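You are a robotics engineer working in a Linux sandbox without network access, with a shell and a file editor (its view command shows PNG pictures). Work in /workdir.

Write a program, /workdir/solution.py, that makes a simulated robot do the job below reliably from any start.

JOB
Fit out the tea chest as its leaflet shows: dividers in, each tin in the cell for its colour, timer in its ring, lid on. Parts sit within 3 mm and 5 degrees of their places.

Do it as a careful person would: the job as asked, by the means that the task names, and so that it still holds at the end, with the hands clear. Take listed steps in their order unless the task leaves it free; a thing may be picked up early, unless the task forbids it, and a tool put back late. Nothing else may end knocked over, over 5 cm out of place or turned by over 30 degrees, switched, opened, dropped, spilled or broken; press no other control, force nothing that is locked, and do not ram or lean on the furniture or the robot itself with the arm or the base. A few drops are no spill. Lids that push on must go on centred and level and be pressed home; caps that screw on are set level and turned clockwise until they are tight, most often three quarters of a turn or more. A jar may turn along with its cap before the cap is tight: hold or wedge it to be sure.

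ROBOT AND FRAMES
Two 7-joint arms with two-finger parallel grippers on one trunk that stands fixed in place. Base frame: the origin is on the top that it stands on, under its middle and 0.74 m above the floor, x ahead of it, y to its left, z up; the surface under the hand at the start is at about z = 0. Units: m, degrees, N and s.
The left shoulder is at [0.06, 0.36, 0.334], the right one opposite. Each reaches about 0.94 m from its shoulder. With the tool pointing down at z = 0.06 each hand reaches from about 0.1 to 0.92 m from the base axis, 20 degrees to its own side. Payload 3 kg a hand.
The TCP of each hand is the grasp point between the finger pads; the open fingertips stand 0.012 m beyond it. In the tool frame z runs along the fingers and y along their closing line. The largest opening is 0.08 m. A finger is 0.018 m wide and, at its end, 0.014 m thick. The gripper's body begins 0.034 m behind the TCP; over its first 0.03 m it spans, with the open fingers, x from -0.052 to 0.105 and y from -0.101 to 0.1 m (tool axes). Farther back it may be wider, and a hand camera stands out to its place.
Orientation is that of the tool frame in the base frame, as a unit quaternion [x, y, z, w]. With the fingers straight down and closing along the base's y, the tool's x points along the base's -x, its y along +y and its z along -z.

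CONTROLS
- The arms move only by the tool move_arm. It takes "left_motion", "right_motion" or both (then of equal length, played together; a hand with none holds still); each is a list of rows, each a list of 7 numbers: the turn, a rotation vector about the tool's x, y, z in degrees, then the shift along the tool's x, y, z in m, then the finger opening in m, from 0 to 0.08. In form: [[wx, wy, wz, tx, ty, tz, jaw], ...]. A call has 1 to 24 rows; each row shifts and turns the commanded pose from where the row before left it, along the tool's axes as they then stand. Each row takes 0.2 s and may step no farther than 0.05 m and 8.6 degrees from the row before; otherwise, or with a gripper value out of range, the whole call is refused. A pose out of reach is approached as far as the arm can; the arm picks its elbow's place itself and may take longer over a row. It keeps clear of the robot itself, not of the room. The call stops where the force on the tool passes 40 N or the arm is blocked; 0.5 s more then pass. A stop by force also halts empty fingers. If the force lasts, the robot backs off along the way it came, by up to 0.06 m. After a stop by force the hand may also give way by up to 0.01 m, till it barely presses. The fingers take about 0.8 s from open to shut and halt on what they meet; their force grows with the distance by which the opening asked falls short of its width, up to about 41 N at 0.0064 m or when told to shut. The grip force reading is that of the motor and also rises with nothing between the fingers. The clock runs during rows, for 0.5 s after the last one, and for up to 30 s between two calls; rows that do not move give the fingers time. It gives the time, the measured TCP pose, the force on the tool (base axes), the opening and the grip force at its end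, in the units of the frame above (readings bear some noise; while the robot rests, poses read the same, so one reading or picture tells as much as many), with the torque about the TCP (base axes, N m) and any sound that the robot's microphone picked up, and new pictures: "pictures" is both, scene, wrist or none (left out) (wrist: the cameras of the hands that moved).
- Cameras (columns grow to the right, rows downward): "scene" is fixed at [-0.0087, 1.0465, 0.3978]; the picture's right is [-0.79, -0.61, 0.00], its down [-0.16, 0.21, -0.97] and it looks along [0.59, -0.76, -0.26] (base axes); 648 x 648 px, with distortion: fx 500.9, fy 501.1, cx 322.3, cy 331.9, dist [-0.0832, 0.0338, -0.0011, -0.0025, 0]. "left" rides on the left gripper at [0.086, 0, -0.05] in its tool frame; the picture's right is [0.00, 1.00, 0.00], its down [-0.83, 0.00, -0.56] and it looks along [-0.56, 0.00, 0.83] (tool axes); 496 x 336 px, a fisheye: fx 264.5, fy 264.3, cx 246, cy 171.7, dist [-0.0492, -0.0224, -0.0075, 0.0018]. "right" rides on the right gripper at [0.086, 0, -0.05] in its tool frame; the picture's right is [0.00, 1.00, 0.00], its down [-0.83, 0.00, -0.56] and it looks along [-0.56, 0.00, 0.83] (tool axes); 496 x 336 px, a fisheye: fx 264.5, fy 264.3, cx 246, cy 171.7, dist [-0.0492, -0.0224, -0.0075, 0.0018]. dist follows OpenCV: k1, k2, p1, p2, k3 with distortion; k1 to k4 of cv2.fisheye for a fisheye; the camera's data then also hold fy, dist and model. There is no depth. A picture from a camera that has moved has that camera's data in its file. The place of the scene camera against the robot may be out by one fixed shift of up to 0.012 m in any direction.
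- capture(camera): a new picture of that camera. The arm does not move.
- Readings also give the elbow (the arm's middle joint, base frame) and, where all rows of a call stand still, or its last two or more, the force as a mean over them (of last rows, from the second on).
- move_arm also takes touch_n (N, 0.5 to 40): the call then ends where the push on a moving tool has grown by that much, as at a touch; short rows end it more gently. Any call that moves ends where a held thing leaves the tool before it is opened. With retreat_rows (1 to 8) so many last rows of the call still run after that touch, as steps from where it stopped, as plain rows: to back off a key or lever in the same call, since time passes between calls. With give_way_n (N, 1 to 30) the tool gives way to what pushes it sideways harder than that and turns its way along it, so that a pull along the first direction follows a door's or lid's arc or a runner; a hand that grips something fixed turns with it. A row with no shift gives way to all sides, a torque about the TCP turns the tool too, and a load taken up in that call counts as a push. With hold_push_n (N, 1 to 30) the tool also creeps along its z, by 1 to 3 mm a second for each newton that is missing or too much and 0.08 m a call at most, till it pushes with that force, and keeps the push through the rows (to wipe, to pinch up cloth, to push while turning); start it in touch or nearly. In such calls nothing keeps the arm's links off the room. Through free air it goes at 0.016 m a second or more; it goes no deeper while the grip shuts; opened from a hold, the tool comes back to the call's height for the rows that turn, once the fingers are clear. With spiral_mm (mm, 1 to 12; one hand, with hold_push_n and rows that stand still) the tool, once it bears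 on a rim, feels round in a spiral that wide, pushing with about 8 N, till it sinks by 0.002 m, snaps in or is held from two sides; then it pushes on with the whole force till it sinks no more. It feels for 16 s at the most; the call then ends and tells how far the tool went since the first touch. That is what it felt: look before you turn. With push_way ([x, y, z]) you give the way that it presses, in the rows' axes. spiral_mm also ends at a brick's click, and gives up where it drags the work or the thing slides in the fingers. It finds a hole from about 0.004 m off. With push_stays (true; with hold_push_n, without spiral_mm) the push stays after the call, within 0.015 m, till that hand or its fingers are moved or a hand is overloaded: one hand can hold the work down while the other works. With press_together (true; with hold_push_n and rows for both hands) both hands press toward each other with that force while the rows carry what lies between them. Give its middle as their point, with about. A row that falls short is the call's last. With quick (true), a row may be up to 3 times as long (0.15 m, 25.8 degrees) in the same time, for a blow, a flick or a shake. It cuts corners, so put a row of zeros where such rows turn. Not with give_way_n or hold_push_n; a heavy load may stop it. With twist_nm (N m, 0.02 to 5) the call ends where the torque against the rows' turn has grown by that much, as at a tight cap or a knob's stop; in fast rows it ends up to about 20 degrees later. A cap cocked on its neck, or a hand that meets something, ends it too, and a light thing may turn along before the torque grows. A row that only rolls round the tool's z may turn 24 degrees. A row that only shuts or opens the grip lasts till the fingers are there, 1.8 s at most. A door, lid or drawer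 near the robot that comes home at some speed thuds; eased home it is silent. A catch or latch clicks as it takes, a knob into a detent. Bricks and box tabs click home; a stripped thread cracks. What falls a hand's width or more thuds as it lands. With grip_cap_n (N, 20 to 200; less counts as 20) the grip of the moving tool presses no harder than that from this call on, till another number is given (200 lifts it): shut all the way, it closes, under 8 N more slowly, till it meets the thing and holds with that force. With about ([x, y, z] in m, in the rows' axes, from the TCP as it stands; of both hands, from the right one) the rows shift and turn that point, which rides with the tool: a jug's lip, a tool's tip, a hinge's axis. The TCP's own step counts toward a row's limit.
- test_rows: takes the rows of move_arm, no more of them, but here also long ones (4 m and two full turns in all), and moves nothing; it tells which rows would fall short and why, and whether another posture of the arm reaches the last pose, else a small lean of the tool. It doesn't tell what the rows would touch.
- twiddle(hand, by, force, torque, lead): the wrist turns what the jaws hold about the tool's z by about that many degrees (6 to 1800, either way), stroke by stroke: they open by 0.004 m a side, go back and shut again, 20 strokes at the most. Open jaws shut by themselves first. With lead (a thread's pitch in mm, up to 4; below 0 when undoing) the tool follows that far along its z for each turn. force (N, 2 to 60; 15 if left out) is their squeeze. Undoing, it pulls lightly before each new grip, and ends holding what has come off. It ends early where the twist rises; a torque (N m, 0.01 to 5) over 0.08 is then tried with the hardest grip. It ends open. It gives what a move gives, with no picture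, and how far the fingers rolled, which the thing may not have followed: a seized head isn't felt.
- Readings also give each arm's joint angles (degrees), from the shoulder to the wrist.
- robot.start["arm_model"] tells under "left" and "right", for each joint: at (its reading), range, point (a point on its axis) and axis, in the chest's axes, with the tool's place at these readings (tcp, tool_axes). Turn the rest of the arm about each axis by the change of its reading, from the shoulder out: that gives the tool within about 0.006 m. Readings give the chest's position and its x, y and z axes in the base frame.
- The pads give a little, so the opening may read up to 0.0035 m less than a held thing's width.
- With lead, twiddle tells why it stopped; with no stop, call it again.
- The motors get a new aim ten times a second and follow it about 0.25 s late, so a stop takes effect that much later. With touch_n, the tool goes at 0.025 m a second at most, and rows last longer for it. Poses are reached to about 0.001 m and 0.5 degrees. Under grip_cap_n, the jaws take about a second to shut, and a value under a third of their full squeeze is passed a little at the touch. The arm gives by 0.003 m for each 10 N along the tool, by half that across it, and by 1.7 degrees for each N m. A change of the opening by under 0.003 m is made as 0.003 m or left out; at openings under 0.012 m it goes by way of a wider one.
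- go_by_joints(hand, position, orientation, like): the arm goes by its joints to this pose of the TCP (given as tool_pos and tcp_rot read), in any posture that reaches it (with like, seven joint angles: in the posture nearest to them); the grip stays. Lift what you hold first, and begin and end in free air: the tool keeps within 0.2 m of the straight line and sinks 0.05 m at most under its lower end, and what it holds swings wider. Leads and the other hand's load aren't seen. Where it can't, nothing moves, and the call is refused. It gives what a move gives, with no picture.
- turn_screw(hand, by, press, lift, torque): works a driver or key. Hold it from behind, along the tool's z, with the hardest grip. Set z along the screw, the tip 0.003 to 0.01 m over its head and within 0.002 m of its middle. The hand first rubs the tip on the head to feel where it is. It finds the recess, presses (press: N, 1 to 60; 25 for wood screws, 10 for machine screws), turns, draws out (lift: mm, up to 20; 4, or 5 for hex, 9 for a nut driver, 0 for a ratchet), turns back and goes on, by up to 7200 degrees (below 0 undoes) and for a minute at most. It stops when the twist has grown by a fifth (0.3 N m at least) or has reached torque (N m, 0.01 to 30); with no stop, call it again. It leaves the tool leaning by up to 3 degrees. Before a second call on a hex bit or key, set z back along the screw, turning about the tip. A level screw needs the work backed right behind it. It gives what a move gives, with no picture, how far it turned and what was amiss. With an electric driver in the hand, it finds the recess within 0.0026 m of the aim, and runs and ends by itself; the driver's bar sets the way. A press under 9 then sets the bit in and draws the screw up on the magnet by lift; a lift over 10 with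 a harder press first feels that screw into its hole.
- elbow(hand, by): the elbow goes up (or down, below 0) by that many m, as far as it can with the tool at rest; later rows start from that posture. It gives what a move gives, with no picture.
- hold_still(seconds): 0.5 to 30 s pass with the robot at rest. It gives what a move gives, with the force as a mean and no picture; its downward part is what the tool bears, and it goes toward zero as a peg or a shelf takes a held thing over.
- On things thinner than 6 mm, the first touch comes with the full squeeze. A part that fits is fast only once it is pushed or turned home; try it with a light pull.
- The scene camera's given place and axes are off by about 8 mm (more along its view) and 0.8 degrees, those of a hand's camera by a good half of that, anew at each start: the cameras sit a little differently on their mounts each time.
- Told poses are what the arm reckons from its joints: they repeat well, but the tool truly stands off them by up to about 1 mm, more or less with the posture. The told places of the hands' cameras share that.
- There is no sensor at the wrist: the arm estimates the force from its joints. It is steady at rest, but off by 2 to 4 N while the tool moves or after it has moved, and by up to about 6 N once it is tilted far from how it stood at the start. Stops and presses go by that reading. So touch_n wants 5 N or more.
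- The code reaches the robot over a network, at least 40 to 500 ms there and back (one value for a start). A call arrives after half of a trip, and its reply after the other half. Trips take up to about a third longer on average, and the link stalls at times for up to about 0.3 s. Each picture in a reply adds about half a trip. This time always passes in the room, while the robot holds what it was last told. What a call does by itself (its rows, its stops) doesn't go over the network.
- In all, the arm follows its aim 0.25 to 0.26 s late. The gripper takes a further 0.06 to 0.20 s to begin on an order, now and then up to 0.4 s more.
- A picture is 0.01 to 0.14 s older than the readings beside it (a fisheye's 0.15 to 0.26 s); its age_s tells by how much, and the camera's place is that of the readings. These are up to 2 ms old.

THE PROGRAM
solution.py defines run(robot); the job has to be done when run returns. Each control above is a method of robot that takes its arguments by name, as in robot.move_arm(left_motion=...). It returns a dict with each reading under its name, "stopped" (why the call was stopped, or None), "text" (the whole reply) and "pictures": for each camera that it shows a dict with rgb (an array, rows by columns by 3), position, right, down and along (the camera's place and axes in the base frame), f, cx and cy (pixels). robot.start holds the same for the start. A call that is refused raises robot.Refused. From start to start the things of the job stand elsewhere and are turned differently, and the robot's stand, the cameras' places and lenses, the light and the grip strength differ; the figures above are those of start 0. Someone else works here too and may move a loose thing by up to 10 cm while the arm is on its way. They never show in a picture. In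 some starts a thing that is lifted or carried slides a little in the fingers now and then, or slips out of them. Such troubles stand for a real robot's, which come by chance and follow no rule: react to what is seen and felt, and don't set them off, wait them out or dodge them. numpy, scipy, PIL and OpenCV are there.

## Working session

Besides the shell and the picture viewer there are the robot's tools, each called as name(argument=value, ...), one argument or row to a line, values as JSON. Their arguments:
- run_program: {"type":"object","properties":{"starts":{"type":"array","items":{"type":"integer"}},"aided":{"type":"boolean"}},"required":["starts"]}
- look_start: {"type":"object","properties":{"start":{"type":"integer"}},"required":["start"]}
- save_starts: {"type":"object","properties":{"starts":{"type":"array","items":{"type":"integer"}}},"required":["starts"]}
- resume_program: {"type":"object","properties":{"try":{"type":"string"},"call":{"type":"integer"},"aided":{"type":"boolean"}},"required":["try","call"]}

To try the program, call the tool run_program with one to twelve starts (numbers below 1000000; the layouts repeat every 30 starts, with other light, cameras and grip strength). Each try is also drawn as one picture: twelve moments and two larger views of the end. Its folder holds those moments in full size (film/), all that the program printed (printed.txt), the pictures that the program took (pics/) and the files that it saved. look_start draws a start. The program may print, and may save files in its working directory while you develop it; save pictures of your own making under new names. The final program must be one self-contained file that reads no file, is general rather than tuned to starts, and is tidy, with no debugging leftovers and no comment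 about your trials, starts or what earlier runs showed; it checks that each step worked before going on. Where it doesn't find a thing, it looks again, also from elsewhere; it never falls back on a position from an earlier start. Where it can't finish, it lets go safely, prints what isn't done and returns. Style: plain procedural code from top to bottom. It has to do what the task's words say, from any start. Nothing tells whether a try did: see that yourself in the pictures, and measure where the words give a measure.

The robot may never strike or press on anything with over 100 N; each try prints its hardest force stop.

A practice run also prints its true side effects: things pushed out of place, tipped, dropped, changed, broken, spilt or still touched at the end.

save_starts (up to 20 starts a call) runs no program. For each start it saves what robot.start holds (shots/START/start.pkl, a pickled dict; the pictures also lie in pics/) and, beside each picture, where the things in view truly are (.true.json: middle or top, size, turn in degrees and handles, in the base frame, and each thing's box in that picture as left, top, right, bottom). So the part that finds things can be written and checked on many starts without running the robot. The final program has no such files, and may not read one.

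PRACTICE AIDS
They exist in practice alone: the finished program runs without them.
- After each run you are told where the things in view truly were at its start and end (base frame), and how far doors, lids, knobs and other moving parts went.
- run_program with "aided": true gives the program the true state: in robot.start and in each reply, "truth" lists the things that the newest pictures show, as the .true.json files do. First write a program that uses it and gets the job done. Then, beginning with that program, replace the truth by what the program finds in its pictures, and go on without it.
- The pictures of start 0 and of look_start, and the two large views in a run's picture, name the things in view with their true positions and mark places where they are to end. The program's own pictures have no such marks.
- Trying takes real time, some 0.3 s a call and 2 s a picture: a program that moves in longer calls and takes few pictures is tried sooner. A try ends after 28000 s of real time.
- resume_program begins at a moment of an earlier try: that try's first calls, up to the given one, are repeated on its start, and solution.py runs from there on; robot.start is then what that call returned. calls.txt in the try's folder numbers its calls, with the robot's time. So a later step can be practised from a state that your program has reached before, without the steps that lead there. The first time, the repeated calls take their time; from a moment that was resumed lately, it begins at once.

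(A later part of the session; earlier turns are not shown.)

View /workdir/v/o.png

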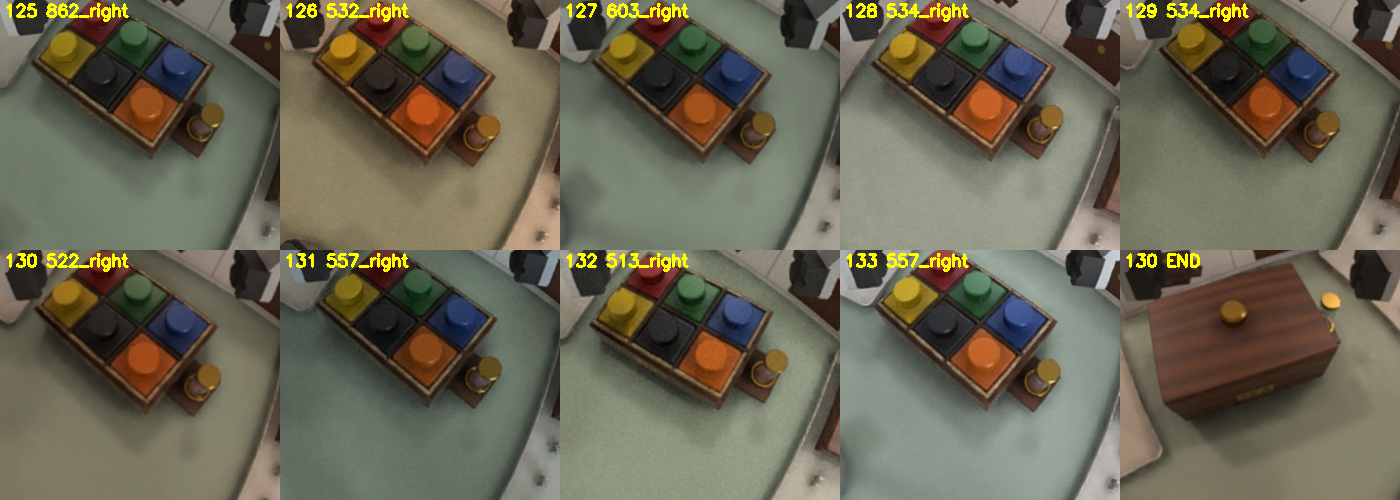

